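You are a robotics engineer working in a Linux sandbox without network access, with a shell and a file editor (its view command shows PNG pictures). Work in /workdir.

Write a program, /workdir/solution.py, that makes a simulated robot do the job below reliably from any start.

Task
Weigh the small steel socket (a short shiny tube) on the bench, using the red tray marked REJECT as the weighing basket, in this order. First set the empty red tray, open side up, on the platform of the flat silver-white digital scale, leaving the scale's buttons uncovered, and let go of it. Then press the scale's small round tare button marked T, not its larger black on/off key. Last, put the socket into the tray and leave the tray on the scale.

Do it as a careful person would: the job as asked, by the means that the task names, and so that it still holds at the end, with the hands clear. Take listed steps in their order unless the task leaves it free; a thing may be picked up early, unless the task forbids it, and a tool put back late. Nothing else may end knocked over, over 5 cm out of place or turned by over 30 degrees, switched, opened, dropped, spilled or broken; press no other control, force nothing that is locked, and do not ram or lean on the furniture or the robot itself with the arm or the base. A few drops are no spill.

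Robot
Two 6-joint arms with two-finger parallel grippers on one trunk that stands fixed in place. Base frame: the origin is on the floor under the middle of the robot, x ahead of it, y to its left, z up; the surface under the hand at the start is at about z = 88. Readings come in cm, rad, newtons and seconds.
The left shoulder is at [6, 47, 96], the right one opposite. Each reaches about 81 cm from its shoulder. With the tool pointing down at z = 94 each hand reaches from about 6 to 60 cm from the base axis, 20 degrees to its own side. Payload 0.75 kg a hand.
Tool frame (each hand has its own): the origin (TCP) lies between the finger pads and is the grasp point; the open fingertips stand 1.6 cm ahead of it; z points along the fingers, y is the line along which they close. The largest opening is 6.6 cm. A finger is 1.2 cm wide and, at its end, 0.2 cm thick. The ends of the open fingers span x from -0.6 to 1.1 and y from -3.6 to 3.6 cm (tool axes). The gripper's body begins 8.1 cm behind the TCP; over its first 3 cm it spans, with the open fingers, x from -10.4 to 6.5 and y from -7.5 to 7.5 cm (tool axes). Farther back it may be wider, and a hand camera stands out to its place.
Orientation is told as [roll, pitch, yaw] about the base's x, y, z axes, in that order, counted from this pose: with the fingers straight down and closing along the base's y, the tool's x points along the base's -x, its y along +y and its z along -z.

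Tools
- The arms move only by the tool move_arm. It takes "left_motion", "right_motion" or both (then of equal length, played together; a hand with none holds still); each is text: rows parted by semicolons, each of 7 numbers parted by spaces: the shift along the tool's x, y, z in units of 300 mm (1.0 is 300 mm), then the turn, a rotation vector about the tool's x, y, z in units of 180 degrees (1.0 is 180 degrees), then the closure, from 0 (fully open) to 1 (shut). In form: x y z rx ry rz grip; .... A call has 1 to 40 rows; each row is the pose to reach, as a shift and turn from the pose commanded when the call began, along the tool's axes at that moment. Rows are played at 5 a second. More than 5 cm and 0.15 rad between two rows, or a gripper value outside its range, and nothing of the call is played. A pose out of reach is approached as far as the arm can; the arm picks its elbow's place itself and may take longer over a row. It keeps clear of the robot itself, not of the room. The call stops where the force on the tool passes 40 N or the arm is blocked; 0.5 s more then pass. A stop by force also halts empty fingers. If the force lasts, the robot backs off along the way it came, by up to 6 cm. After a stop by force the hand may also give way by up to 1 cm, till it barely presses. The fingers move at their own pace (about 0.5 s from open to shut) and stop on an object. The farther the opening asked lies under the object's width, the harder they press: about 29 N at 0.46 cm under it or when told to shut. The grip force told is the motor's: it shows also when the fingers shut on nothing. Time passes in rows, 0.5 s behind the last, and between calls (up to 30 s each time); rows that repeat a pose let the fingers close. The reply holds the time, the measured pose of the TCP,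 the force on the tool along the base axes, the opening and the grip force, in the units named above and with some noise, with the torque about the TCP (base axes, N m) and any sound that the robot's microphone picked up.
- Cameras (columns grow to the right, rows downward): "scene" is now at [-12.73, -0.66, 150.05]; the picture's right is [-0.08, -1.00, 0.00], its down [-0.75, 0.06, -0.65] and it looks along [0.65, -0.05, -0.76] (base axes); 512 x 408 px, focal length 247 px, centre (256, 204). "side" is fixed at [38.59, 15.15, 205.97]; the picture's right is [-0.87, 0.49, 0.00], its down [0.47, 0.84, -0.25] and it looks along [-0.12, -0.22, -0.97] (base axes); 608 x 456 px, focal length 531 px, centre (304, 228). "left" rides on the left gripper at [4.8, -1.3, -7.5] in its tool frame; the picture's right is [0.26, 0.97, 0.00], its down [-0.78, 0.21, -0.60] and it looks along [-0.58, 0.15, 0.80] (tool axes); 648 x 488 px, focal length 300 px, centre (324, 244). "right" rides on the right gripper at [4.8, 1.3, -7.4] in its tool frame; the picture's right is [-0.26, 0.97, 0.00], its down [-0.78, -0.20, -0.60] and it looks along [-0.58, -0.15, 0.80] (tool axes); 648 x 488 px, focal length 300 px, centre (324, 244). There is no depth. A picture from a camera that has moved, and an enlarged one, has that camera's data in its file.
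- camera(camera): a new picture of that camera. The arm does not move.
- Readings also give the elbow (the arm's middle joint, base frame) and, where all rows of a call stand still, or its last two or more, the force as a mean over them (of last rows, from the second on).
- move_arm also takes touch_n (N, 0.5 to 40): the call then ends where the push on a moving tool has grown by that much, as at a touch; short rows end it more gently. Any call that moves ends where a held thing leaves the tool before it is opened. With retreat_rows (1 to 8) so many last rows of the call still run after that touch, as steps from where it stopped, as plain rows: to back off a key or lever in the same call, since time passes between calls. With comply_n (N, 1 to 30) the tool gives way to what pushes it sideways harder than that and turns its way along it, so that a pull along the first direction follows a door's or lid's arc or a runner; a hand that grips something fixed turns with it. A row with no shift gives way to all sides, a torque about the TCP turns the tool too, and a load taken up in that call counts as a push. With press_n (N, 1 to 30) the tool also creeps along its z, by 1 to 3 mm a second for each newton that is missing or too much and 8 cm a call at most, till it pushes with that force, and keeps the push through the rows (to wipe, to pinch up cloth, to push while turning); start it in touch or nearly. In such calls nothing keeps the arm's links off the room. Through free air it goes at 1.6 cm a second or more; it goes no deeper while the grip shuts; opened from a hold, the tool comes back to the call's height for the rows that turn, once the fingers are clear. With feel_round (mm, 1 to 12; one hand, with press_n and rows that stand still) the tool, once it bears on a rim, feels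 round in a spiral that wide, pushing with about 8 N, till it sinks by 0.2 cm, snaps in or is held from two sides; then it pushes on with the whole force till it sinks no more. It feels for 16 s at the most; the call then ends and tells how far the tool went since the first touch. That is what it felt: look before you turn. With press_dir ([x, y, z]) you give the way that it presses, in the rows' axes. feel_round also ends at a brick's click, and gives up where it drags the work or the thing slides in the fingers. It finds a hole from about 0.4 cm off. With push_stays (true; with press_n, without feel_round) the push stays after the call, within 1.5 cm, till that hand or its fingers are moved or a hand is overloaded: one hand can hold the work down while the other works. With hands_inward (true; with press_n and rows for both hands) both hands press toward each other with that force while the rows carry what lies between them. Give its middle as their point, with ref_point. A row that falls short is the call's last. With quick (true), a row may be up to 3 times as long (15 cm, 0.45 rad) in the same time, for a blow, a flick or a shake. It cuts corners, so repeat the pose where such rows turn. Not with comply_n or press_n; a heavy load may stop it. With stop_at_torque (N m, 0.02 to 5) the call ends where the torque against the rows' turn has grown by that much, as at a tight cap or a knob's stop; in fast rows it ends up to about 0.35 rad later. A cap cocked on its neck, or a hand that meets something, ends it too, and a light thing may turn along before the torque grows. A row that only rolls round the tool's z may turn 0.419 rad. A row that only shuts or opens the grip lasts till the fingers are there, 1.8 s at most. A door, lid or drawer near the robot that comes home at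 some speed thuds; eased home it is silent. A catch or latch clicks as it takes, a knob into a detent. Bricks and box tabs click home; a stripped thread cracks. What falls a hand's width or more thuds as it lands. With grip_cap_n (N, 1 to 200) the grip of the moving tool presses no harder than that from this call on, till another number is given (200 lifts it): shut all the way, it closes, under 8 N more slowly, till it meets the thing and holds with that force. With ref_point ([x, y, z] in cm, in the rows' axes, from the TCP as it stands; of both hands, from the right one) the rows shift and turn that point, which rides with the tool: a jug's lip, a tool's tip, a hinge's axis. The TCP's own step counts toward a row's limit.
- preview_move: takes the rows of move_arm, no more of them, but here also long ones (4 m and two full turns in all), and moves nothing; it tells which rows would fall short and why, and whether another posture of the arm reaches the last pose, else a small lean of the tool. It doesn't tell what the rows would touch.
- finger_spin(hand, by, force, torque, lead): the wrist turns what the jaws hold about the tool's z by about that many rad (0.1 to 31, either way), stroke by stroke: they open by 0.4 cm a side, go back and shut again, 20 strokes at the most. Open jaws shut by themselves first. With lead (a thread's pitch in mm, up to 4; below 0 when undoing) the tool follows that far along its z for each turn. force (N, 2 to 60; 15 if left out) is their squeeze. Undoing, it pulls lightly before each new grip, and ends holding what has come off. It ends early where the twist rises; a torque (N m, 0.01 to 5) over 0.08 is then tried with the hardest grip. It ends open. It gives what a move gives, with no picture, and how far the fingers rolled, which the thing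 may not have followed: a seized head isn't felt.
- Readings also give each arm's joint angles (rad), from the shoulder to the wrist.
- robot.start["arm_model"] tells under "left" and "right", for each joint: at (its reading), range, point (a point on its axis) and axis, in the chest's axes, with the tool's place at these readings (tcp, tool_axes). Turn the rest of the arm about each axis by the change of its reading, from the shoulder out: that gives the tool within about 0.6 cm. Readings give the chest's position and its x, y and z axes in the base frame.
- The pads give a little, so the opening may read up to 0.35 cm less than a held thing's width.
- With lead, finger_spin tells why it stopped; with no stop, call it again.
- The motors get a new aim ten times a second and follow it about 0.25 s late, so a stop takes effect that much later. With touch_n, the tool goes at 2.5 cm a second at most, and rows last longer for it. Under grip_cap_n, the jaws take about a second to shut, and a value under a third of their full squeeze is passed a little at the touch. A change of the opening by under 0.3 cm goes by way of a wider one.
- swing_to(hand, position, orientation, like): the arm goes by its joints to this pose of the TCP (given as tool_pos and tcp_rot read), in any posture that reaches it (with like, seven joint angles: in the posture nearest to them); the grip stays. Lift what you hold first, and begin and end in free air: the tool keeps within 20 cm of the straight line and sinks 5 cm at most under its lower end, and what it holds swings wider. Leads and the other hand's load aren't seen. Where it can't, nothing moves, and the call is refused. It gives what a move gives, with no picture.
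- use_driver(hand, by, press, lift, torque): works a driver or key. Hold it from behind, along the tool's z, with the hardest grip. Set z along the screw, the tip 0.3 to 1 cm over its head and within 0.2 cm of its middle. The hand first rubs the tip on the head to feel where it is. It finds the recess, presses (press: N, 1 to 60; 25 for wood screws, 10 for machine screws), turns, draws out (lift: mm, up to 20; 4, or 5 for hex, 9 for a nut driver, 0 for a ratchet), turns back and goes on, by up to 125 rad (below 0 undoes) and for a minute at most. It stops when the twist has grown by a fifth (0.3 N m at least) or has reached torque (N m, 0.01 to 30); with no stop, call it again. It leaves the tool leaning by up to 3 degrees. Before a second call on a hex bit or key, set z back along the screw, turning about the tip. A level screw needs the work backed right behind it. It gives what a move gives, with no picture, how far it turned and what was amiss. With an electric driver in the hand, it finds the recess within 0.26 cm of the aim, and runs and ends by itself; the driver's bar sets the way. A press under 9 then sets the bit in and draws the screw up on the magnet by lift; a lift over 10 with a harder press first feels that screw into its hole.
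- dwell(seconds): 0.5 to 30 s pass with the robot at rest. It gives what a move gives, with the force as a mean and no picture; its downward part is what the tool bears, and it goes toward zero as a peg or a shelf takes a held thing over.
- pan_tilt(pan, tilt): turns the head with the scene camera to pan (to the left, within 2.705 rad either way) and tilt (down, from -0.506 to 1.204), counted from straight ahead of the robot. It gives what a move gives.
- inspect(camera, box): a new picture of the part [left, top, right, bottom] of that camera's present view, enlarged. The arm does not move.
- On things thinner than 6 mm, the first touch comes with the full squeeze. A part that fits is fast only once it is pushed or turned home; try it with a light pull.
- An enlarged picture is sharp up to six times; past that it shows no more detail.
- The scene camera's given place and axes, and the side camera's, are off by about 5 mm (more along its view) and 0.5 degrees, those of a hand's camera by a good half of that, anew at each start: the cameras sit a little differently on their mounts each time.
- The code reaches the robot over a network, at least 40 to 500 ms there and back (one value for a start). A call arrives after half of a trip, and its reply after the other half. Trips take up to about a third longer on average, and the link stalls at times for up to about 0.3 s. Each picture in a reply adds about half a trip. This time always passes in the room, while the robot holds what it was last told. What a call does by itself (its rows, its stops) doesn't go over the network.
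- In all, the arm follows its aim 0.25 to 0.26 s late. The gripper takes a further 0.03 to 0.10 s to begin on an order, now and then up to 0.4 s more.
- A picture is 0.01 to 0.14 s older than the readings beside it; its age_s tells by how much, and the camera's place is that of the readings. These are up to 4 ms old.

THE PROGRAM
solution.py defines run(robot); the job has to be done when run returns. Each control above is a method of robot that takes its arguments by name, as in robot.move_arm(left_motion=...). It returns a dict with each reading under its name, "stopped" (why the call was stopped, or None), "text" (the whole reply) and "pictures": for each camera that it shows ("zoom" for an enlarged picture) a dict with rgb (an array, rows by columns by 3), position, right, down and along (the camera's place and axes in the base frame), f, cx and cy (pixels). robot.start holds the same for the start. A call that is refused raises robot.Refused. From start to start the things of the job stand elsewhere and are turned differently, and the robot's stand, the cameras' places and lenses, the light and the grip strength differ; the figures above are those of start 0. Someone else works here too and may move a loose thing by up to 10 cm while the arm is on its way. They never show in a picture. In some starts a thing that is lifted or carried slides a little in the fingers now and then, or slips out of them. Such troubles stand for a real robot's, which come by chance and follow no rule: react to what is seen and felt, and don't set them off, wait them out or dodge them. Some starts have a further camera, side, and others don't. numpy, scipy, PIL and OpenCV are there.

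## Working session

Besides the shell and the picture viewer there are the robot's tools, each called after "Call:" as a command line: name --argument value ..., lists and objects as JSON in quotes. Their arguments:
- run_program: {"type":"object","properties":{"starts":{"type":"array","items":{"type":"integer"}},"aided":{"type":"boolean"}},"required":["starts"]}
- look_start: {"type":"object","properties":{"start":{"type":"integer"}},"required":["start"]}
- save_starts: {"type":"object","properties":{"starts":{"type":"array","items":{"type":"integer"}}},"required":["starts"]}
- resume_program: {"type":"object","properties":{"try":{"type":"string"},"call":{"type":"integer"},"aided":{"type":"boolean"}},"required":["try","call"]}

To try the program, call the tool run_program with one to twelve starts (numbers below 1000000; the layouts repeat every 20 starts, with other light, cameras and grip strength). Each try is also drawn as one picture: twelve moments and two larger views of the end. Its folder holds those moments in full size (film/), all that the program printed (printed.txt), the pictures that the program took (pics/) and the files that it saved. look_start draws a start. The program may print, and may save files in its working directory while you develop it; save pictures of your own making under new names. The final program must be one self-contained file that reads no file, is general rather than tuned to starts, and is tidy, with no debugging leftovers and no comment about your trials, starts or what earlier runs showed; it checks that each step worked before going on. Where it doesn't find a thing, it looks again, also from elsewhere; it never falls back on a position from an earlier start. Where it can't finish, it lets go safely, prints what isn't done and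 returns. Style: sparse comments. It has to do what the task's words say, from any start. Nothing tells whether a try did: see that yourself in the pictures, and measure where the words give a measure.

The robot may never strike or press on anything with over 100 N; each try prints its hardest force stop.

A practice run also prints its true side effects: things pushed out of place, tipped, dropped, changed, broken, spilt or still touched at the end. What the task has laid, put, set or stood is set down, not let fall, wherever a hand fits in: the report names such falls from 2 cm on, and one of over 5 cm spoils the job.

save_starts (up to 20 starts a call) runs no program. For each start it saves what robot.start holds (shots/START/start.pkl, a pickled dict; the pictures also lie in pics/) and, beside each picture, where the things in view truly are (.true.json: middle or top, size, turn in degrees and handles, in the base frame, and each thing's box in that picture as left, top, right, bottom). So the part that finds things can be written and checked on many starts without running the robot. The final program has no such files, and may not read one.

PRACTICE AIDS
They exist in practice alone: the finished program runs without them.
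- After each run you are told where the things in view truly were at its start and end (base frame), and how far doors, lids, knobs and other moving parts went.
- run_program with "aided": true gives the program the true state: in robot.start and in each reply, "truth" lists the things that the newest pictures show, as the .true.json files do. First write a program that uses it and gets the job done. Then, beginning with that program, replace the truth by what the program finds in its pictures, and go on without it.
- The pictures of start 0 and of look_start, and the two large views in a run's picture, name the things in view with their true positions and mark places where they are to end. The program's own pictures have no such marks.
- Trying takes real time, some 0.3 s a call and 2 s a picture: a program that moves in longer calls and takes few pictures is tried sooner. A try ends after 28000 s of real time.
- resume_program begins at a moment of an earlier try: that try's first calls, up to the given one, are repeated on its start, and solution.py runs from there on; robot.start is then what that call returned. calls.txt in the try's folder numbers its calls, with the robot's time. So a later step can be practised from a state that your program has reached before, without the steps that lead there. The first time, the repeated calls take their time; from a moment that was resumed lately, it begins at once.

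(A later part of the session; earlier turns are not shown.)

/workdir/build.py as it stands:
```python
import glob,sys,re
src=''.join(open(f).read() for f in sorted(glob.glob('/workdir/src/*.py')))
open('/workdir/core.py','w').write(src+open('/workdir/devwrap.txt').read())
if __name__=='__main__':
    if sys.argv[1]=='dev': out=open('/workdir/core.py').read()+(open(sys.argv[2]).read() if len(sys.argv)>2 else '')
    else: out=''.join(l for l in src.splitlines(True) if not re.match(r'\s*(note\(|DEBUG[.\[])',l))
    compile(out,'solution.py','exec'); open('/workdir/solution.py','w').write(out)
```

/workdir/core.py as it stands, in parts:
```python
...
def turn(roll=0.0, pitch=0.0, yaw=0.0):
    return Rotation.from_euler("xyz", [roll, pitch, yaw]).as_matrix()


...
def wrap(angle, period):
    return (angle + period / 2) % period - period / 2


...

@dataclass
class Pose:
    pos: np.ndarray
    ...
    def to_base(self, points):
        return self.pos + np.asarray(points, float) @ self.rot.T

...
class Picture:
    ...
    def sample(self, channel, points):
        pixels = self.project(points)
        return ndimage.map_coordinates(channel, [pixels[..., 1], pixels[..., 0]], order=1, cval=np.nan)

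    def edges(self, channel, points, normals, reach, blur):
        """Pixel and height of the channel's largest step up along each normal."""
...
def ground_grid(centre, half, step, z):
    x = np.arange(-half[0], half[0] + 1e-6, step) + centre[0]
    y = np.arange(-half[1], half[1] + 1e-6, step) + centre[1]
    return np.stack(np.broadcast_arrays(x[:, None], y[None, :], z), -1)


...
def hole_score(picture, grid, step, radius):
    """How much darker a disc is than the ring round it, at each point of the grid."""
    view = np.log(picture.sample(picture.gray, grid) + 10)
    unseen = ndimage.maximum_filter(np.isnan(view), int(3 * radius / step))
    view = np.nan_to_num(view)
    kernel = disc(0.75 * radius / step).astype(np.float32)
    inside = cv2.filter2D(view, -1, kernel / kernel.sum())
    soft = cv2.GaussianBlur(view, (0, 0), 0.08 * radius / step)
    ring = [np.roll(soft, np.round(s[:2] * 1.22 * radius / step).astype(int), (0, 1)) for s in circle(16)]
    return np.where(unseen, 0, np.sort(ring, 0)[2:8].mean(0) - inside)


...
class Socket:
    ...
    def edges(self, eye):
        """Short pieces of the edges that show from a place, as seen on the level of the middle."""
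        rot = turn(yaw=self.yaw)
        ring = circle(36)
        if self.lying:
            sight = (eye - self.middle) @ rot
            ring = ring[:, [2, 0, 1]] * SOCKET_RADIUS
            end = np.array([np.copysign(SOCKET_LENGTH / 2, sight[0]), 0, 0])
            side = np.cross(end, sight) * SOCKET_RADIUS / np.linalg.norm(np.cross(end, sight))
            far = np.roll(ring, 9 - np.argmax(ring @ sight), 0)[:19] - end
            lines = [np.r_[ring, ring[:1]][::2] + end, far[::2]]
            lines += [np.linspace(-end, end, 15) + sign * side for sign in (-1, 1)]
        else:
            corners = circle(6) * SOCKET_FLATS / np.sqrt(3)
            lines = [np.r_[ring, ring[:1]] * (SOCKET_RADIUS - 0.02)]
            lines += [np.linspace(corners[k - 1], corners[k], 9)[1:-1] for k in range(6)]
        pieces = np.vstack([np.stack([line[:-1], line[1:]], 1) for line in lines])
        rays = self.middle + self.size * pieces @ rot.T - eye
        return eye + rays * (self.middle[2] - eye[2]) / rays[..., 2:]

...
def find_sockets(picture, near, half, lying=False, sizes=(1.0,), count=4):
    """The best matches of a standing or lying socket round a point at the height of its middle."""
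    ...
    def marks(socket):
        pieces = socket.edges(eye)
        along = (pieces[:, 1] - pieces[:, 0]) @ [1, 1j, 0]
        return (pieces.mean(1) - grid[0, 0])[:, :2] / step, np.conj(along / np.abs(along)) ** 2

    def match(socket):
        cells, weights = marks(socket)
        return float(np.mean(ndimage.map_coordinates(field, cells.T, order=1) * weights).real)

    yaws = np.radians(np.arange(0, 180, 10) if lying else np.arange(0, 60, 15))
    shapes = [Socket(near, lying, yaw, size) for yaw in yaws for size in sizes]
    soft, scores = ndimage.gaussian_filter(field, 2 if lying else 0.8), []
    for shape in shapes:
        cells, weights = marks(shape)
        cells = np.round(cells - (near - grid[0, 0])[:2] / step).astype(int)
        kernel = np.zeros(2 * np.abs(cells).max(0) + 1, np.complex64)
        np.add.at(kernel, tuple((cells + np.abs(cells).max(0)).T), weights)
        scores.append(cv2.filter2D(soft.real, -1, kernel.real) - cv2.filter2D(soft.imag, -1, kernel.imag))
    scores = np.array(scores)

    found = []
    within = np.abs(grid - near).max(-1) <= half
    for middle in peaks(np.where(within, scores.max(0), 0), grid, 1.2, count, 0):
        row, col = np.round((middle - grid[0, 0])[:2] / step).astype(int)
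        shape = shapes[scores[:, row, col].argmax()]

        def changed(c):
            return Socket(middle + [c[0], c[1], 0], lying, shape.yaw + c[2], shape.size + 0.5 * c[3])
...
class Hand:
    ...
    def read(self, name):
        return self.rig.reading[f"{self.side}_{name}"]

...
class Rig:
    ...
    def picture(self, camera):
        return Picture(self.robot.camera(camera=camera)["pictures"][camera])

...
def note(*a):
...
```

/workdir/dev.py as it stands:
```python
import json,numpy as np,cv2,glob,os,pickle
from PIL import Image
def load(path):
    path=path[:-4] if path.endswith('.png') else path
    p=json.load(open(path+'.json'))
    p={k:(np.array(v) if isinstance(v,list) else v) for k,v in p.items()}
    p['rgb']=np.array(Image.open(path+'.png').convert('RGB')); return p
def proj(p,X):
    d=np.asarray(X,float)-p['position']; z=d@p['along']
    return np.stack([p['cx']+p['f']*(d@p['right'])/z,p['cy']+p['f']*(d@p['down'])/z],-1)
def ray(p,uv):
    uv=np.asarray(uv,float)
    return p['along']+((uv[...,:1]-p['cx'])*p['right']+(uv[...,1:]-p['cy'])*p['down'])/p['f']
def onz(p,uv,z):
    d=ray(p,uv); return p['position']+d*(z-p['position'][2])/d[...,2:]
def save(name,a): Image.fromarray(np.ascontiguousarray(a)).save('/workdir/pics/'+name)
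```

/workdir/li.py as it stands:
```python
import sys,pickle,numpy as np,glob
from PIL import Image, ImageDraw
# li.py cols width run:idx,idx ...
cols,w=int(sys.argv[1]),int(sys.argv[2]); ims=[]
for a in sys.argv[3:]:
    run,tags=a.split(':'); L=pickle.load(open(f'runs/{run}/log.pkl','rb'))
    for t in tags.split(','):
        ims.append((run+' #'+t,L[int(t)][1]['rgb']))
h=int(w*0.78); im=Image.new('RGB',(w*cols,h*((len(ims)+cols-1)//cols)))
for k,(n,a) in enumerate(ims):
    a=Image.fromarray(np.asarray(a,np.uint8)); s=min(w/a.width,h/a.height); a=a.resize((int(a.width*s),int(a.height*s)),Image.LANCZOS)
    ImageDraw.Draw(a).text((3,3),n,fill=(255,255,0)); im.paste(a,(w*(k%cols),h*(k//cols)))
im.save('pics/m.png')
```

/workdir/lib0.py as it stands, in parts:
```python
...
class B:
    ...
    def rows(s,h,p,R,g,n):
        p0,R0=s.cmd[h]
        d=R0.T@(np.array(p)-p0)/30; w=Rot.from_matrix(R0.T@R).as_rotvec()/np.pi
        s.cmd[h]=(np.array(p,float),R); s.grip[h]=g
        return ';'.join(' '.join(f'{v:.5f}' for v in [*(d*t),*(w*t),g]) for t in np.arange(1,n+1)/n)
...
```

View /workdir/runs/007_start19/film.png

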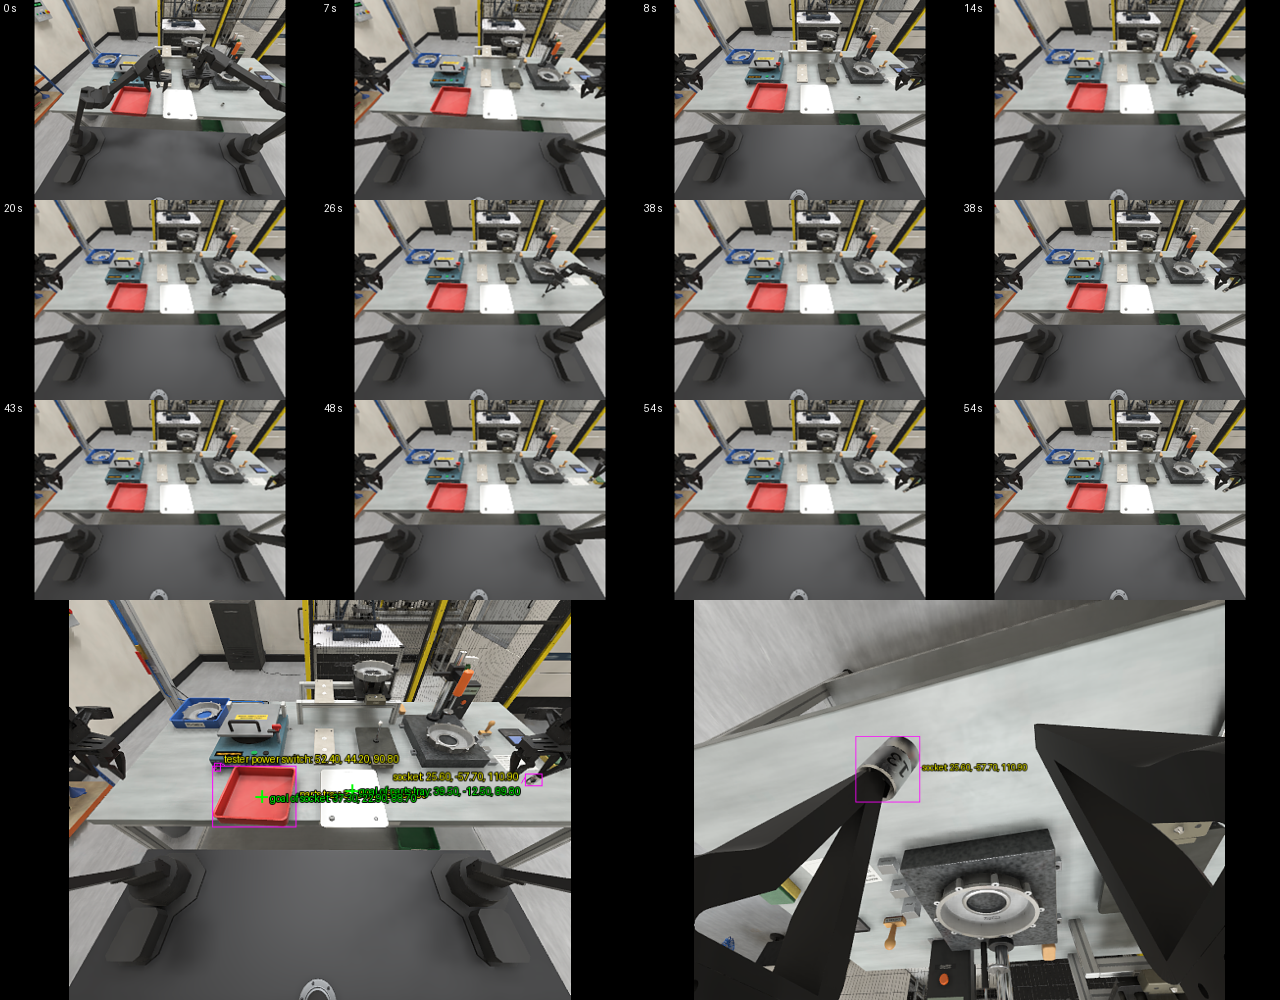

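```bash
cd /workdir && python3 li.py 4 400 007_start5:3,4,5,6 007_start14:3,4,5,6 007_start19:3,4,5,6 && for s in 0 3 7 12 18; do echo == $s; grep -h "sight\|truth" runs/007_start$s/out.txt | cut -c1-200; done
```

```text
== 0
10s #4 sight (<S [ 42.05 -52.69  90.8 ] y14 z0.970 s0.80> <S [ 40.67 -52.83  90.8 ] y40 z0.768 s0.25>) <S [ 42.26 -52.69  90.32] y14 z1.000 s0.80>
13s #6 sight (<S [ 42.21 -52.14  90.32] y15 z1.013 s0.78> <S [ 40.57 -52.55  90.32] y46 z1.026 s0.25>) <S [ 42.12 -52.15  90.46] y15 z1.000 s0.78>
15s #8 sight (<S [ 42.15 -51.88  90.46] y16 z0.998 s0.65> <S [ 40.45 -52.34  90.46] y33 z0.862 s0.24>) <S [ 42.16 -51.88  90.45] y16 z1.000 s0.65>
17s #10 sight (<S [ 42.25 -51.68  90.45] y17 z1.027 s0.54> <S [ 39.98 -52.07  90.45] y2 z0.851 s0.26>) <S [ 42.06 -51.71  90.62] y17 z1.000 s0.54>
37s #11 truth {'name': 'socket', 'centre': [38.0, -47.9, 88.8], 'size': [1.9, 1.8, 2.8], 'yaw': 75.0, 'tilt': 90, 'foot_top_z': [87.5, 90.1]}
58s #25 truth {'name': 'socket', 'centre': [38.0, -47.9, 88.8], 'size': [1.9, 1.8, 2.8], 'yaw': 75.0, 'tilt': 90, 'foot_top_z': [87.5, 90.1]}
== 3
13s #4 sight (<S [ 41.71 -39.3   90.8 ] y8 z0.979 s0.78> <S [ 40.39 -39.39  90.8 ] y31 z1.004 s0.28>) <S [ 41.86 -39.28  90.45] y8 z1.000 s0.78>
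15s #6 sight (<S [ 38.8  -40.07  90.45] y29 z0.880 s0.15> <S [ 43.87 -36.66  90.45] y20 z0.996 s0.11>) <S [ 39.31 -40.07  88.98] y29 z1.000 s0.15>
18s #8 sight (<S [ 37.05 -41.88  88.98] y30 z1.163 s0.24> <S [ 40.04 -42.43  88.98] y34 z0.806 s0.18>) <S [ 36.42 -41.72  90.06] y30 z1.000 s0.24>
20s #10 sight (<S [ 33.97 -43.14  90.06] y25 z0.969 s0.21> <S [ 36.73 -43.81  90.06] y45 z0.804 s0.19>) <S [ 34.1  -43.17  89.85] y25 z1.000 s0.21>
40s #11 truth {'name': 'socket', 'centre': [44.5, -47.7, 89.4], 'size': [1.9, 1.8, 2.8], 'yaw': 121.0, 'tilt': 0, 'foot_top_z': [88.0, 90.8]}
64s #25 truth {'name': 'socket', 'centre': [44.5, -47.7, 89.4], 'size': [1.9, 1.8, 2.8], 'yaw': 121.0, 'tilt': 0, 'foot_top_z': [88.0, 90.8]}
== 7
14s #4 sight (<S [ 48.39 -41.88  90.8 ] y8 z0.997 s0.79> <S [ 50.34 -46.43  90.8 ] y50 z0.817 s0.18>) <S [ 48.41 -41.88  90.76] y8 z1.000 s0.79>
16s #6 sight (<S [ 48.03 -41.56  90.76] y9 z1.006 s0.82> <S [ 46.51 -41.8   90.76] y36 z0.846 s0.26>) <S [ 47.99 -41.56  90.82] y9 z1.000 s0.82>
19s #8 sight (<S [ 47.8  -41.37  90.82] y9 z1.013 s0.73> <S [ 46.04 -41.62  90.82] y34 z0.899 s0.24>) <S [ 47.72 -41.37  90.92] y9 z1.000 s0.73>
21s #10 sight (<S [ 47.71 -41.28  90.92] y9 z1.020 s0.59> <S [ 45.86 -41.51  90.92] y50 z0.822 s0.23>) <S [ 47.59 -41.29  91.04] y9 z1.000 s0.59>
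42s #11 truth {'name': 'socket', 'centre': [43.5, -42.7, 88.8], 'size': [1.9, 1.8, 2.8], 'yaw': 113.0, 'tilt': 90, 'foot_top_z': [87.5, 90.1]}
67s #25 truth {'name': 'socket', 'centre': [43.5, -42.7, 88.8], 'size': [1.9, 1.8, 2.8], 'yaw': 113.0, 'tilt': 90, 'foot_top_z': [87.5, 90.1]}
== 12
12s #4 sight (<S [ 32.31 -44.4   90.8 ] y2 z0.981 s0.83> <S [ 30.95 -44.39  90.8 ] y31 z0.758 s0.28>) <S [ 32.42 -44.38  90.51] y2 z1.000 s0.83>
15s #6 sight (<S [ 32.55 -44.48  90.51] y4 z1.012 s0.75> <S [ 30.96 -44.53  90.51] y29 z1.002 s0.29>) <S [ 32.48 -44.48  90.64] y4 z1.000 s0.75>
17s #8 sight (<S [ 32.56 -44.58  90.64] y3 z1.007 s0.74> <S [ 30.84 -44.65  90.64] y6 z0.871 s0.27>) <S [ 32.52 -44.59  90.69] y3 z1.000 s0.74>
19s #10 sight (<S [ 32.57 -44.62  90.69] y1 z1.004 s0.70> <S [ 30.9  -44.81  90.69] y29 z0.898 s0.24>) <S [ 32.55 -44.62  90.72] y1 z1.000 s0.70>
39s #11 truth {'name': 'socket', 'centre': [40.5, -46.1, 88.8], 'size': [1.9, 1.8, 2.8], 'yaw': 168.0, 'tilt': 90, 'foot_top_z': [87.5, 90.1]}
61s #25 truth {'name': 'socket', 'centre': [40.5, -46.1, 88.8], 'size': [1.9, 1.8, 2.8], 'yaw': 168.0, 'tilt': 90, 'foot_top_z': [87.5, 90.1]}
== 18
15s #4 sight (<S [ 38.61 -44.75  90.8 ] y46 z0.953 s0.83> <S [ 37.27 -45.08  90.8 ] y45 z0.828 s0.25>) <S [ 38.88 -44.72  90.07] y46 z1.000 s0.83>
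18s #6 sight (<S [ 39.25 -44.56  90.07] y49 z1.020 s0.87> <S [ 37.58 -44.74  90.07] y8 z0.892 s0.33>) <S [ 39.12 -44.57  90.26] y49 z1.000 s0.87>
21s #8 sight (<S [ 39.32 -44.46  90.26] y46 z1.017 s0.72> <S [ 37.54 -44.72  90.26] y34 z0.860 s0.27>) <S [ 39.22 -44.47  90.37] y46 z1.000 s0.72>
24s #10 sight (<S [ 39.34 -44.43  90.37] y49 z1.002 s0.68> <S [ 37.75 -44.69  90.37] y18 z0.821 s0.27>) <S [ 39.32 -44.43  90.38] y49 z1.000 s0.68>
48s #11 truth {'name': 'socket', 'centre': [37.6, -49.2, 88.8], 'size': [1.9, 1.8, 2.8], 'yaw': -110.0, 'tilt': 90, 'foot_top_z': [87.5, 90.2]}
77s #25 truth {'name': 'socket', 'centre': [37.6, -49.2, 88.8], 'size': [1.9, 1.8, 2.8], 'yaw': -110.0, 'tilt': 90, 'foot_top_z': [87.5, 90.2]}
```

View /workdir/pics/m.png

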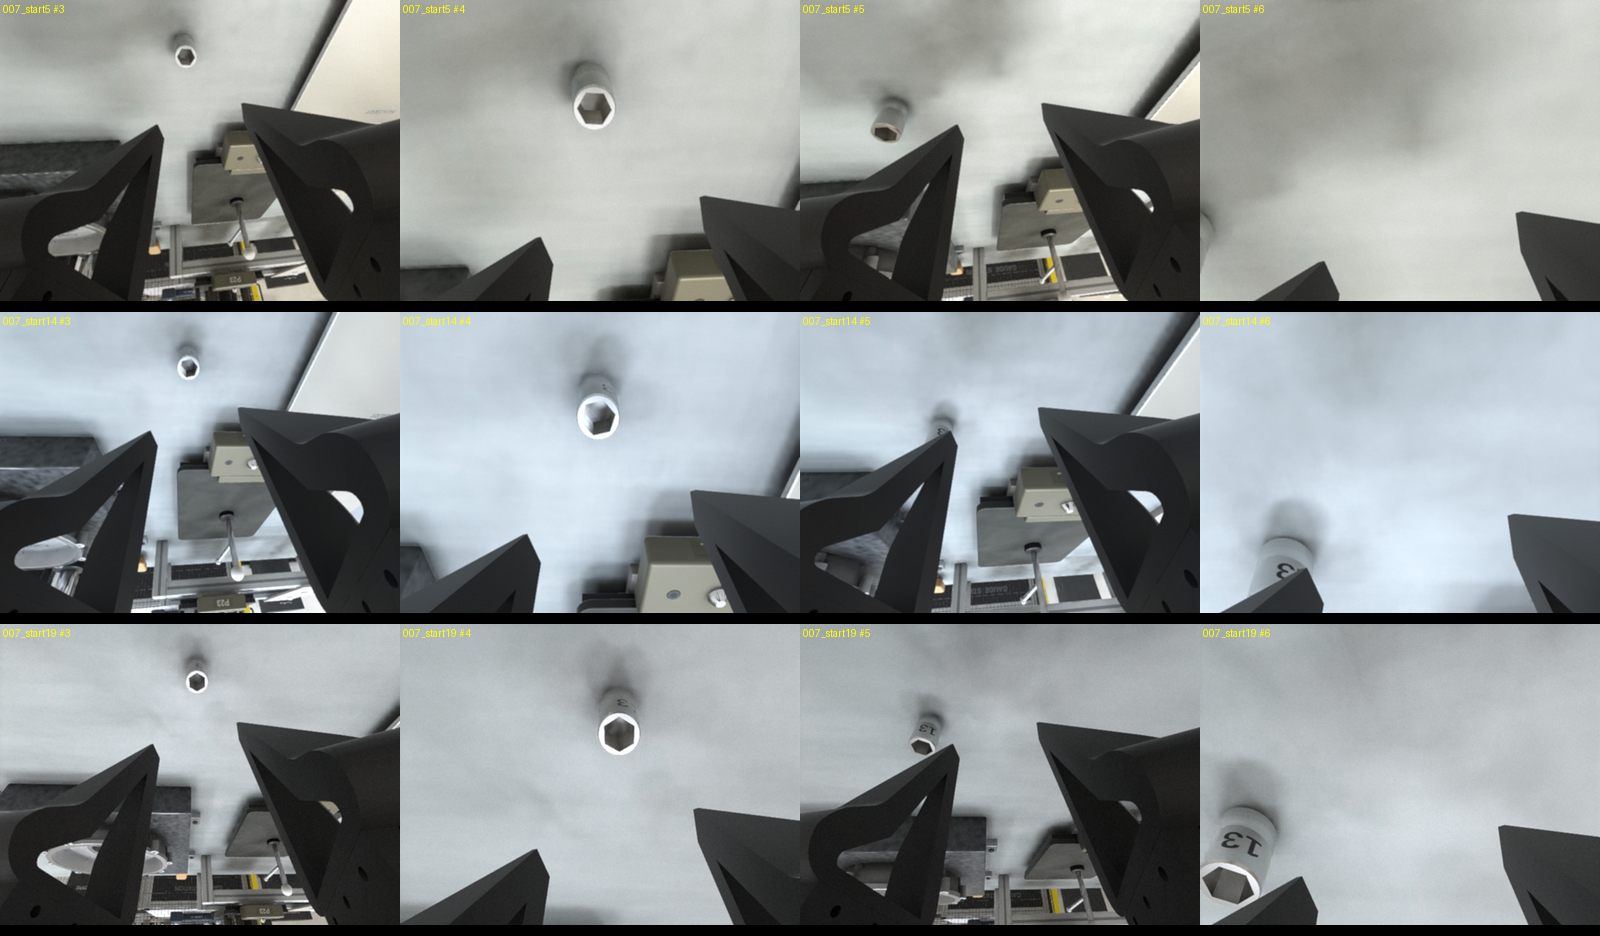

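```bash
cd /workdir && python3 li.py 5 320 007_start0:12,13,15,19,25 007_start7:12,13,15,19,25 007_start12:12,13,15,19,25 007_start14:12,13,15,19,25 007_start18:12,13,15,19,25
```

```text
(no output)
```

View /workdir/pics/m.png

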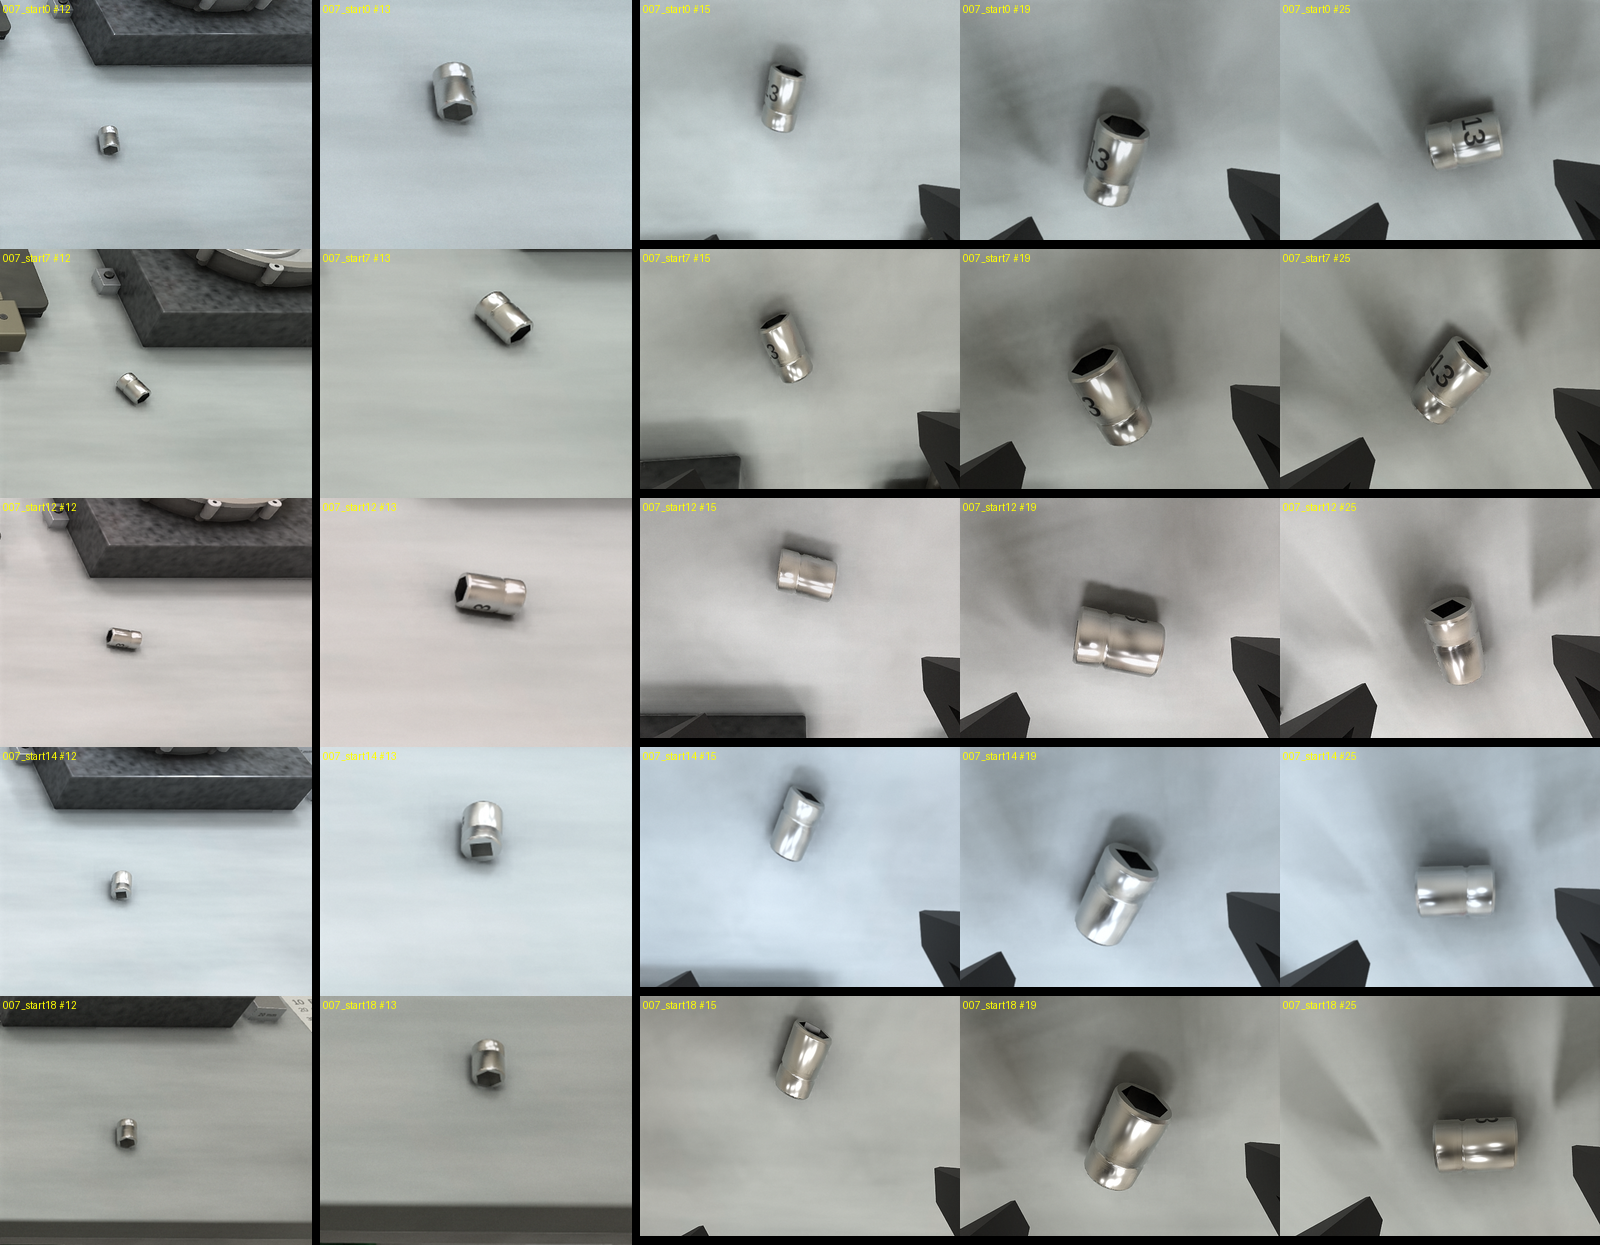

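```bash
cd /workdir && cat > t6.py <<'EOF'
import build,pickle,numpy as np,time
from core import *
import core
SZ=1.07**np.arange(-3,4)
for s in (0,7,12,14,18):
    L=pickle.load(open(f'runs/007_start{s}/log.pkl','rb'))
    for i in (12,13,15,17,19,21,23,25):
        e=L[i]; p=Picture(e[1]); c=np.array(e[2]['socket']['centre']); hand=i>13
        t=time.time()
        f=find_sockets(p,c+[0,0,.1],4 if hand else 12 if i==12 else 5,True,sizes=SZ[1::2] if hand else (1.,))
        t=time.time()-t
        g=find_sockets(p,c+[0,0,2],4 if hand else 12 if i==12 else 5,False,sizes=SZ[1::2] if hand else (1.,))
        core.note(s,i,c,e[2]['socket']['yaw']%180,f[:1],[x.score for x in f[1:]],'stand',g[0].score,t)
print('\n'.join(x[7:] for x in core._OUT))
EOF
python3 t6.py
```

```text
0 12 [ 38.  -47.9  88.8] 75.00 (<L [ 47.56 -59.47  88.9 ] y90 z0.982 s0.42>) (0.41 0.40 0.40) stand 0.33 1.32
0 13 [ 38.  -47.9  88.8] 75.00 (<L [ 37.72 -46.57  88.9 ] y164 z1.052 s0.46>) (0.30 0.25 0.15) stand 0.34 0.27
0 15 [ 38.  -47.9  88.8] 75.00 (<L [ 38.42 -49.18  88.9 ] y160 z1.010 s0.36>) (0.29 0.15 0.13) stand 0.35 0.65
0 17 [ 38.  -47.9  88.8] 75.00 (<L [ 38.23 -48.54  88.9 ] y169 z0.996 s0.45>) (0.27 0.17 0.09) stand 0.32 0.62
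0 19 [ 38.  -47.9  88.8] 75.00 (<L [ 38.05 -48.2   88.9 ] y170 z0.984 s0.44>) (0.25 0.21 0.08) stand 0.31 0.54
0 21 [ 38.  -47.9  88.8] 75.00 (<L [ 37.5  -48.91  88.9 ] y160 z1.160 s0.31>) (0.18 0.13 0.12) stand 0.29 0.77
0 23 [ 38.  -47.9  88.8] 75.00 (<L [ 37.73 -48.52  88.9 ] y172 z0.973 s0.41>) (0.17 0.13 0.12) stand 0.34 0.58
0 25 [ 38.  -47.9  88.8] 75.00 (<L [ 37.51 -48.54  88.9 ] y171 z0.890 s0.37>) (0.27 0.22 0.15) stand 0.27 0.57
7 12 [ 43.5 -42.7  88.8] 113.00 (<L [ 43.87 -44.37  88.9 ] y23 z0.991 s0.55>) (0.39 0.28 0.27) stand 0.26 1.17
7 13 [ 43.5 -42.7  88.8] 113.00 (<L [ 43.78 -44.32  88.9 ] y29 z1.003 s0.44>) (0.27 0.22 0.20) stand 0.24 0.38
7 15 [ 43.5 -42.7  88.8] 113.00 (<L [ 43.68 -43.83  88.9 ] y33 z1.147 s0.33>) (0.19 0.15 0.09) stand 0.27 0.59
7 17 [ 43.5 -42.7  88.8] 113.00 (<L [ 43.6  -43.27  88.9 ] y25 z0.964 s0.48>) (0.25 0.15 0.10) stand 0.24 0.58
7 19 [ 43.5 -42.7  88.8] 113.00 (<L [ 43.2  -43.12  88.9 ] y26 z1.012 s0.45>) (0.33 0.20 0.17) stand 0.23 0.79
7 21 [ 43.5 -42.7  88.8] 113.00 (<L [ 44.12 -43.99  88.9 ] y25 z0.984 s0.57>) (0.24 0.14 0.09) stand 0.26 0.42
7 23 [ 43.5 -42.7  88.8] 113.00 (<L [ 43.82 -43.9   88.9 ] y31 z1.022 s0.35>) (0.23 0.16 0.15) stand 0.30 0.69
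7 25 [ 43.5 -42.7  88.8] 113.00 (<L [ 43.51 -43.92  88.9 ] y23 z0.905 s0.37>) (0.29 0.19 0.18) stand 0.29 0.81
12 12 [ 40.5 -46.1  88.8] 168.00 (<L [ 40.35 -46.74  88.9 ] y72 z0.982 s0.41>) (0.36 0.34 0.27) stand 0.24 1.05
12 13 [ 40.5 -46.1  88.8] 168.00 (<L [ 40.35 -46.73  88.9 ] y71 z0.990 s0.43>) (0.25 0.23 0.13) stand 0.21 0.38
12 15 [ 40.5 -46.1  88.8] 168.00 (<L [ 40.06 -46.02  88.9 ] y83 z0.971 s0.44>) (0.27 0.26 0.21) stand 0.28 0.62
12 17 [ 40.5 -46.1  88.8] 168.00 (<L [ 39.54 -46.39  88.9 ] y78 z1.147 s0.43>) (0.28 0.26 0.06) stand 0.23 0.68
12 19 [ 40.5 -46.1  88.8] 168.00 (<L [ 39.27 -46.18  88.9 ] y79 z0.887 s0.41>) (0.22 0.22 0.11) stand 0.24 0.68
12 21 [ 40.5 -46.1  88.8] 168.00 (<L [ 39.97 -46.22  88.9 ] y81 z1.021 s0.35>) (0.26 0.25 0.18) stand 0.32 0.61
12 23 [ 40.5 -46.1  88.8] 168.00 (<L [ 40.52 -46.5   88.9 ] y81 z0.996 s0.34>) (0.19 0.18 0.18) stand 0.27 0.64
12 25 [ 40.5 -46.1  88.8] 168.00 (<L [ 40.53 -46.57  88.9 ] y76 z0.969 s0.40>) (0.26 0.24 0.15) stand 0.27 0.68
14 12 [ 42.5 -48.9  88.8] 68.00 (<L [ 42.73 -49.26  88.9 ] y158 z0.993 s0.66>) (0.46 0.26 0.23) stand 0.28 1.02
14 13 [ 42.5 -48.9  88.8] 68.00 (<L [ 42.73 -49.27  88.9 ] y158 z0.993 s0.64>) (0.31 0.30 0.21) stand 0.30 0.40
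14 15 [ 42.5 -48.9  88.8] 68.00 (<L [ 42.3  -49.23  88.9 ] y157 z0.981 s0.57>) (0.28 0.16 0.10) stand 0.32 0.69
14 17 [ 42.5 -48.9  88.8] 68.00 (<L [ 42.3  -49.14  88.9 ] y157 z0.996 s0.60>) (0.22 0.16 0.11) stand 0.30 0.62
14 19 [ 42.5 -48.9  88.8] 68.00 (<L [ 42.29 -49.06  88.9 ] y157 z1.003 s0.59>) (0.27 0.24 0.15) stand 0.27 0.67
14 21 [ 42.5 -48.9  88.8] 68.00 (<L [ 42.45 -49.58  88.9 ] y150 z0.974 s0.40>) (0.21 0.19 0.13) stand 0.32 0.62
14 23 [ 42.5 -48.9  88.8] 68.00 (<L [ 42.57 -49.4   88.9 ] y155 z1.004 s0.41>) (0.22 0.20 0.17) stand 0.27 0.67
14 25 [ 42.5 -48.9  88.8] 68.00 (<L [ 41.8  -51.07  88.9 ] y155 z0.869 s0.37>) (0.33 0.33 0.27) stand 0.24 0.67
18 12 [ 37.6 -49.2  88.8] 70.00 (<L [ 37.95 -50.11  88.9 ] y159 z0.994 s0.52>) (0.38 0.30 0.30) stand 0.33 1.05
18 13 [ 37.6 -49.2  88.8] 70.00 (<L [ 37.91 -50.09  88.9 ] y159 z1.001 s0.55>) (0.31 0.24 0.23) stand 0.37 0.39
18 15 [ 37.6 -49.2  88.8] 70.00 (<L [ 36.72 -49.34  88.9 ] y158 z1.007 s0.63>) (0.22 0.19 0.15) stand 0.30 0.67
18 17 [ 37.6 -49.2  88.8] 70.00 (<L [ 37.   -49.19  88.9 ] y158 z1.019 s0.62>) (0.30 0.20 0.13) stand 0.27 0.70
18 19 [ 37.6 -49.2  88.8] 70.00 (<L [ 37.23 -49.13  88.9 ] y159 z1.018 s0.58>) (0.28 0.18 0.16) stand 0.24 0.70
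18 21 [ 37.6 -49.2  88.8] 70.00 (<L [ 36.6  -49.76  88.9 ] y157 z1.009 s0.46>) (0.28 0.27 0.16) stand 0.32 0.56
18 23 [ 37.6 -49.2  88.8] 70.00 (<L [ 36.73 -49.49  88.9 ] y160 z1.119 s0.40>) (0.26 0.18 0.16) stand 0.26 0.77
18 25 [ 37.6 -49.2  88.8] 70.00 (<L [ 36.84 -50.14  88.9 ] y137 z1.167 s0.33>) (0.28 0.25 0.22) stand 0.29 0.70
```

```bash
cd /workdir && cat > t7.py <<'EOF'
import build,pickle,numpy as np,time
from core import *
import core
from dev import save
# rectified side-on views to measure the profile
ims=[]
for s,i,mid,yaw in ((12,19,[39.27,-46.18,88.9],79),(18,25,[36.84,-50.14,88.9],160),(14,25,[41.8,-51.07,88.9],157),(18,17,[37,-49.19,88.9],158),(14,17,[42.3,-49.14,88.9],157),(0,25,[37.51,-48.54,88.9],168)):
    L=pickle.load(open(f'runs/007_start{s}/log.pkl','rb')); p=Picture(L[i][1])
    g=Pose(np.array(mid),turn(yaw=np.radians(yaw))).to_base(ground_grid((0,0),(2.6,2.6),0.01,0))
    v=np.stack([np.nan_to_num(p.sample(p.rgb[...,k],g)) for k in range(3)],-1).astype(np.uint8).transpose(1,0,2).copy()
    v[::50,::5]=(255,255,0); v[::5,::50]=(255,255,0)
    print(s,i,((p.camera.pos-mid)@turn(yaw=np.radians(yaw))).round(1))
    ims.append(v)
save('m.png',np.vstack([np.hstack(ims[:3]),np.hstack(ims[3:])]))
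EOF
python3 t7.py
```

```text
12 19 [-1.5  4.7  9.8]
18 25 [-0.1  5.1  9.6]
14 25 [ 0.  4. 10.]
18 17 [ 4.8  2.8 13.1]
14 17 [ 5.4  2.8 13.5]
0 25 [0.8 5.3 9.7]
```

View /workdir/pics/m.png

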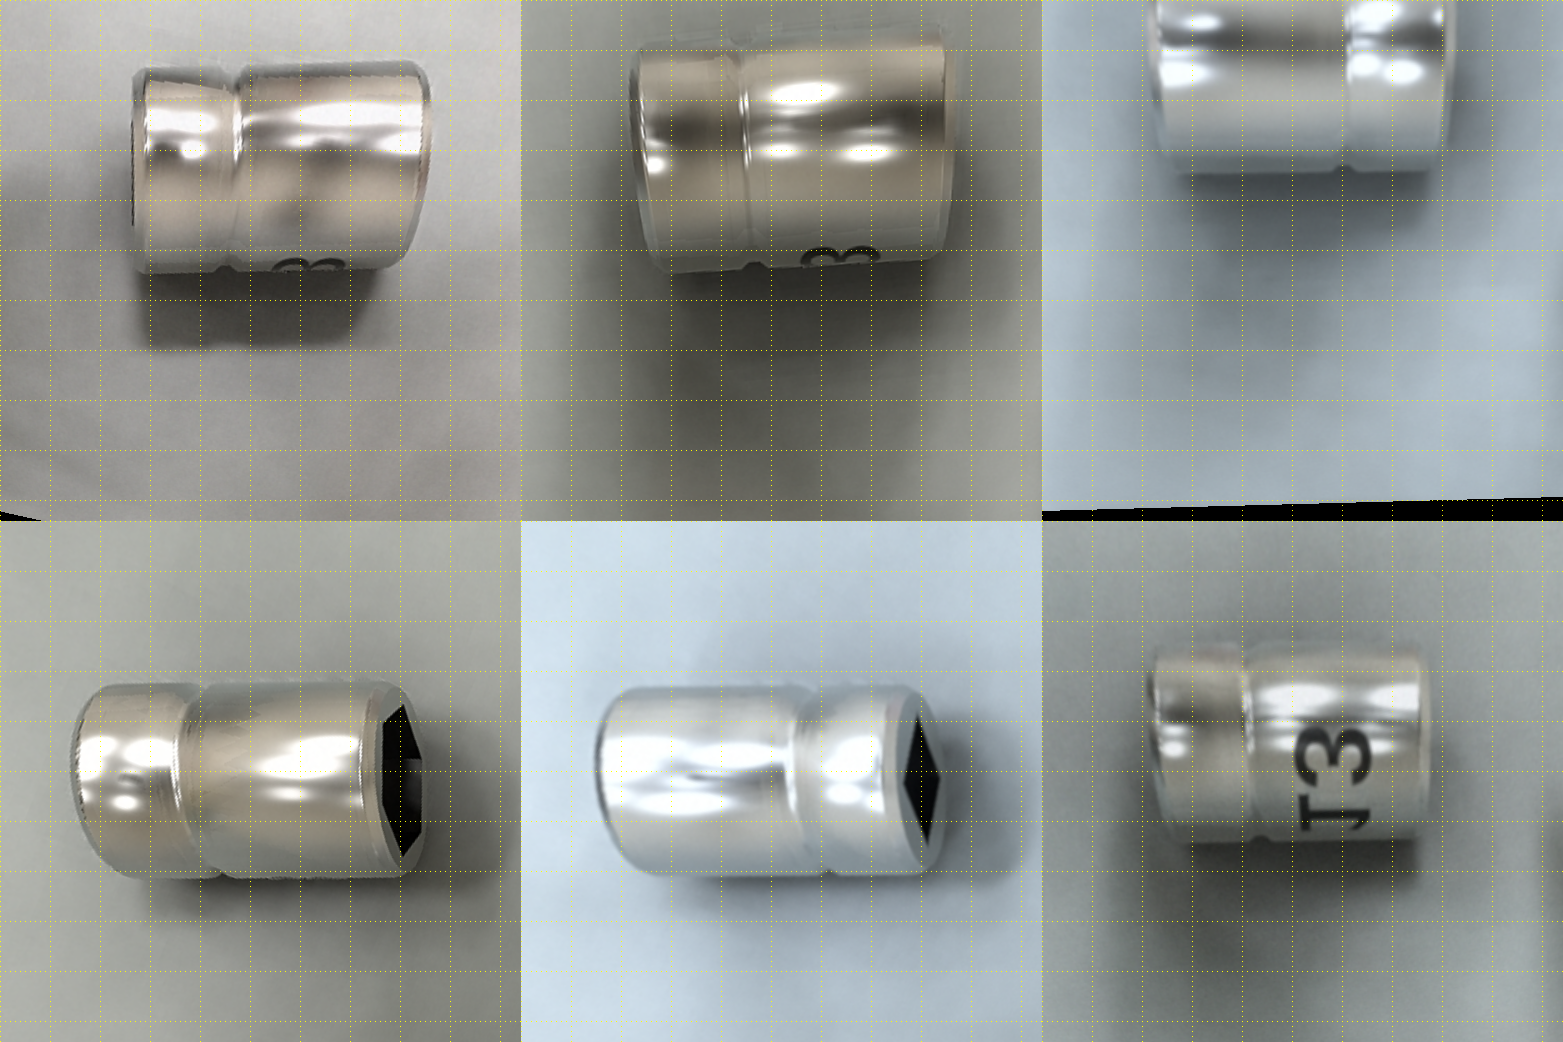

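```bash
cd /workdir && python3 - <<'EOF'
s=open('src/d2_socket.py').read()
s=s.replace("""            far = np.roll(ring, 9 - np.argmax(ring @ sight), 0)[:19] - end
            lines = [np.r_[ring, ring[:1]][::2] + end, far[::2]]
""","""            facing = np.roll(ring, 9 - np.argmax(ring @ sight), 0)[:19:2]
            lines = [np.r_[ring, ring[:1]][::2] + end, facing - end] + ([facing + [SOCKET_GROOVE, 0, 0]] if V["groove"] else [])
""")
s=s.replace("""    view = np.log(picture.sample(picture.gray, grid) + 10)
    slope = ndimage.gaussian_filter(view, 0.9, order=(1, 0)) + 1j * ndimage.gaussian_filter(view, 0.9, order=(0, 1))
    seen = np.isfinite(slope)
    slope = np.where(seen, slope, 0)
    grain = 2.5 * np.median(np.abs(slope[seen])) + 0.003 if seen.any() else 1.0
    field = -slope ** 2 / (2 * ndimage.gaussian_filter(np.abs(slope) ** 2, 1.5) + grain ** 2)
""","""    view = np.log(picture.sample(picture.gray, grid) + 10)
    slope = ndimage.gaussian_filter(view, V["sig"], order=(1, 0)) + 1j * ndimage.gaussian_filter(view, V["sig"], order=(0, 1))
    seen = np.isfinite(slope)
    slope = np.where(seen, slope, 0)
    grain = V["grain"] * np.median(np.abs(slope[seen])) + V["floor"] if seen.any() else 1.0
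    field = -slope ** 2 / (2 * ndimage.gaussian_filter(np.abs(slope) ** 2, V["loc"]) + grain ** 2)
""")
s=s.replace("""    def match(socket):
        cells, weights = marks(socket)
        return float(np.mean(ndimage.map_coordinates(field, cells.T, order=1) * weights).real)
""","""    # A lying socket has a faint outline, but it is also a lone cluster of edges.
    busy = cv2.resize(np.abs(field), None, fx=0.25, fy=0.25, interpolation=cv2.INTER_AREA)
    reach = np.linalg.norm(ground_grid((0, 0), (3.2, 3.2), 4 * step, 0), axis=-1)
    core, rim = reach < 1.3, (reach > 2.1) & (reach < 3.2)
    lone = cv2.resize(cv2.filter2D(busy, -1, core / core.sum() - V["rim"]*rim / rim.sum()), field.shape) * lying * V["lone"]

    def match(socket):
        cells, weights = marks(socket)
        outline = np.mean(ndimage.map_coordinates(field, cells.T, order=1) * weights).real
        return outline + ndimage.map_coordinates(lone, cells.mean(0)[:, None], order=1)[0]
""")
s=s.replace("np.arange(0, 180, 10) if lying","np.arange(0, 360 if V['groove'] else 180, 12) if lying")
s=s.replace("cells).max(0)).T), weights)","cells).max(0)).T), weights / len(weights))")
s=s.replace("    scores = np.array(scores)\n","    scores = np.array(scores) + 0.6 * lone\n")
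s=s.replace("@dataclass\nclass Socket:","V=dict(groove=1,sig=0.9,grain=2.5,floor=0.003,loc=1.5,lone=1.0,rim=1.0)\nSOCKET_GROOVE=0.47\n@dataclass\nclass Socket:")
open('src/d2_socket.py','w').write(s)
EOF
cat > t6.py <<'EOF'
import build,pickle,numpy as np,time,sys
from core import *
import core
from multiprocessing import Pool
SZ=1.07**np.arange(-3,4)
D={s:pickle.load(open(f'runs/007_start{s}/log.pkl','rb')) for s in (0,7,12,14,18)}
def one(v):
    V0=dict(V); V.update(v); rows=[]
    for s,L in D.items():
        for i in (12,13,15,17,19,21,23,25):
            e=L[i]; p=Picture(e[1]); c=np.array(e[2]['socket']['centre']); hand=i>13
            f=find_sockets(p,c+[0,0,.1],4 if hand else 12 if i==12 else 5,True,sizes=SZ[1::2] if hand else (1.,))
            far=[x.score for x in f if np.linalg.norm(x.middle-c)>3]
            rows.append((f[0].score,max(far,default=0),np.linalg.norm(f[0].middle-c),abs(wrap(np.degrees(f[0].yaw)-e[2]['socket']['yaw']-90,180)),abs(f[0].size-1)))
    V.update(V0); r=np.array(rows)
    return f"{v} min {r[:,0].min():.2f} med {np.median(r[:,0]):.2f} false {r[:,1].max():.2f} pos {np.sort(r[:,2])[-3:].round(1)} yaw {np.sort(r[:,3])[-3:].round(0)} size {np.sort(r[:,4])[[20,-5,-1]].round(2)}"
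if __name__=='__main__':
    cv2.setNumThreads(1)
    for o in Pool(4).map(one,eval(sys.argv[1])): print(o)
EOF
nproc; time python3 t6.py "[{},{'groove':0},{'lone':0},{'rim':2},{'grain':1.5},{'grain':4,'floor':.006},{'loc':1.0},{'sig':1.3},{'sig':0.7,'loc':1.0},{'sig':1.3,'loc':1,'rim':2},{'grain':4,'floor':.006,'loc':.8},{'lone':2,'grain':4,'floor':.006,'loc':1.}]"
```

```text
2
{} min 0.38 med 0.63 false 0.51 pos [1.5 1.7 1.7] yaw [10. 18. 19.] size [0.02 0.15 0.29]
{'groove': 0} min 0.44 med 0.68 false 0.52 pos [1.7 1.7 1.8] yaw [ 7. 19. 20.] size [0.02 0.15 0.17]
{'lone': 0} min 0.26 med 0.41 false 0.37 pos [1.7 1.7 2.3] yaw [ 7.  8. 15.] size [0.01 0.12 0.15]
{'rim': 2} min 0.17 med 0.49 false 0.32 pos [1.7 1.7 3.6] yaw [ 9. 19. 77.] size [0.02 0.13 0.19]
{'grain': 1.5} min 0.37 med 0.59 false 0.48 pos [1.8 2.3 2.6] yaw [ 8.  9. 14.] size [0.02 0.13 0.16]
{'grain': 4, 'floor': 0.006} min 0.44 med 0.66 false 0.53 pos [1.6 1.7 1.7] yaw [ 7.  8. 10.] size [0.01 0.09 0.14]
{'loc': 1.0} min 0.40 med 0.58 false 0.47 pos [1.6 1.7 1.7] yaw [10. 19. 23.] size [0.01 0.13 0.18]
{'sig': 1.3} min 0.43 med 0.62 false 0.53 pos [1.7 1.7 1.8] yaw [ 7. 10. 19.] size [0.02 0.13 0.16]
{'sig': 0.7, 'loc': 1.0} min 0.39 med 0.59 false 0.44 pos [1.6 1.7 1.7] yaw [10. 14. 15.] size [0.01 0.13 0.2 ]
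{'sig': 1.3, 'loc': 1, 'rim': 2} min 0.16 med 0.43 false 0.36 pos [ 1.4  1.8 10. ] yaw [20. 21. 36.] size [0.02 0.15 0.19]
{'grain': 4, 'floor': 0.006, 'loc': 0.8} min 0.39 med 0.60 false 0.48 pos [1.5 1.6 1.7] yaw [11. 13. 20.] size [0.02 0.11 0.18]
{'lone': 2, 'grain': 4, 'floor': 0.006, 'loc': 1.0} min 0.61 med 0.89 false 0.73 pos [1.5 1.6 1.7] yaw [ 9. 10. 10.] size [0.01 0.12 0.18]
real	4m38.130s
user	8m35.083s
sys	0m15.249s
```

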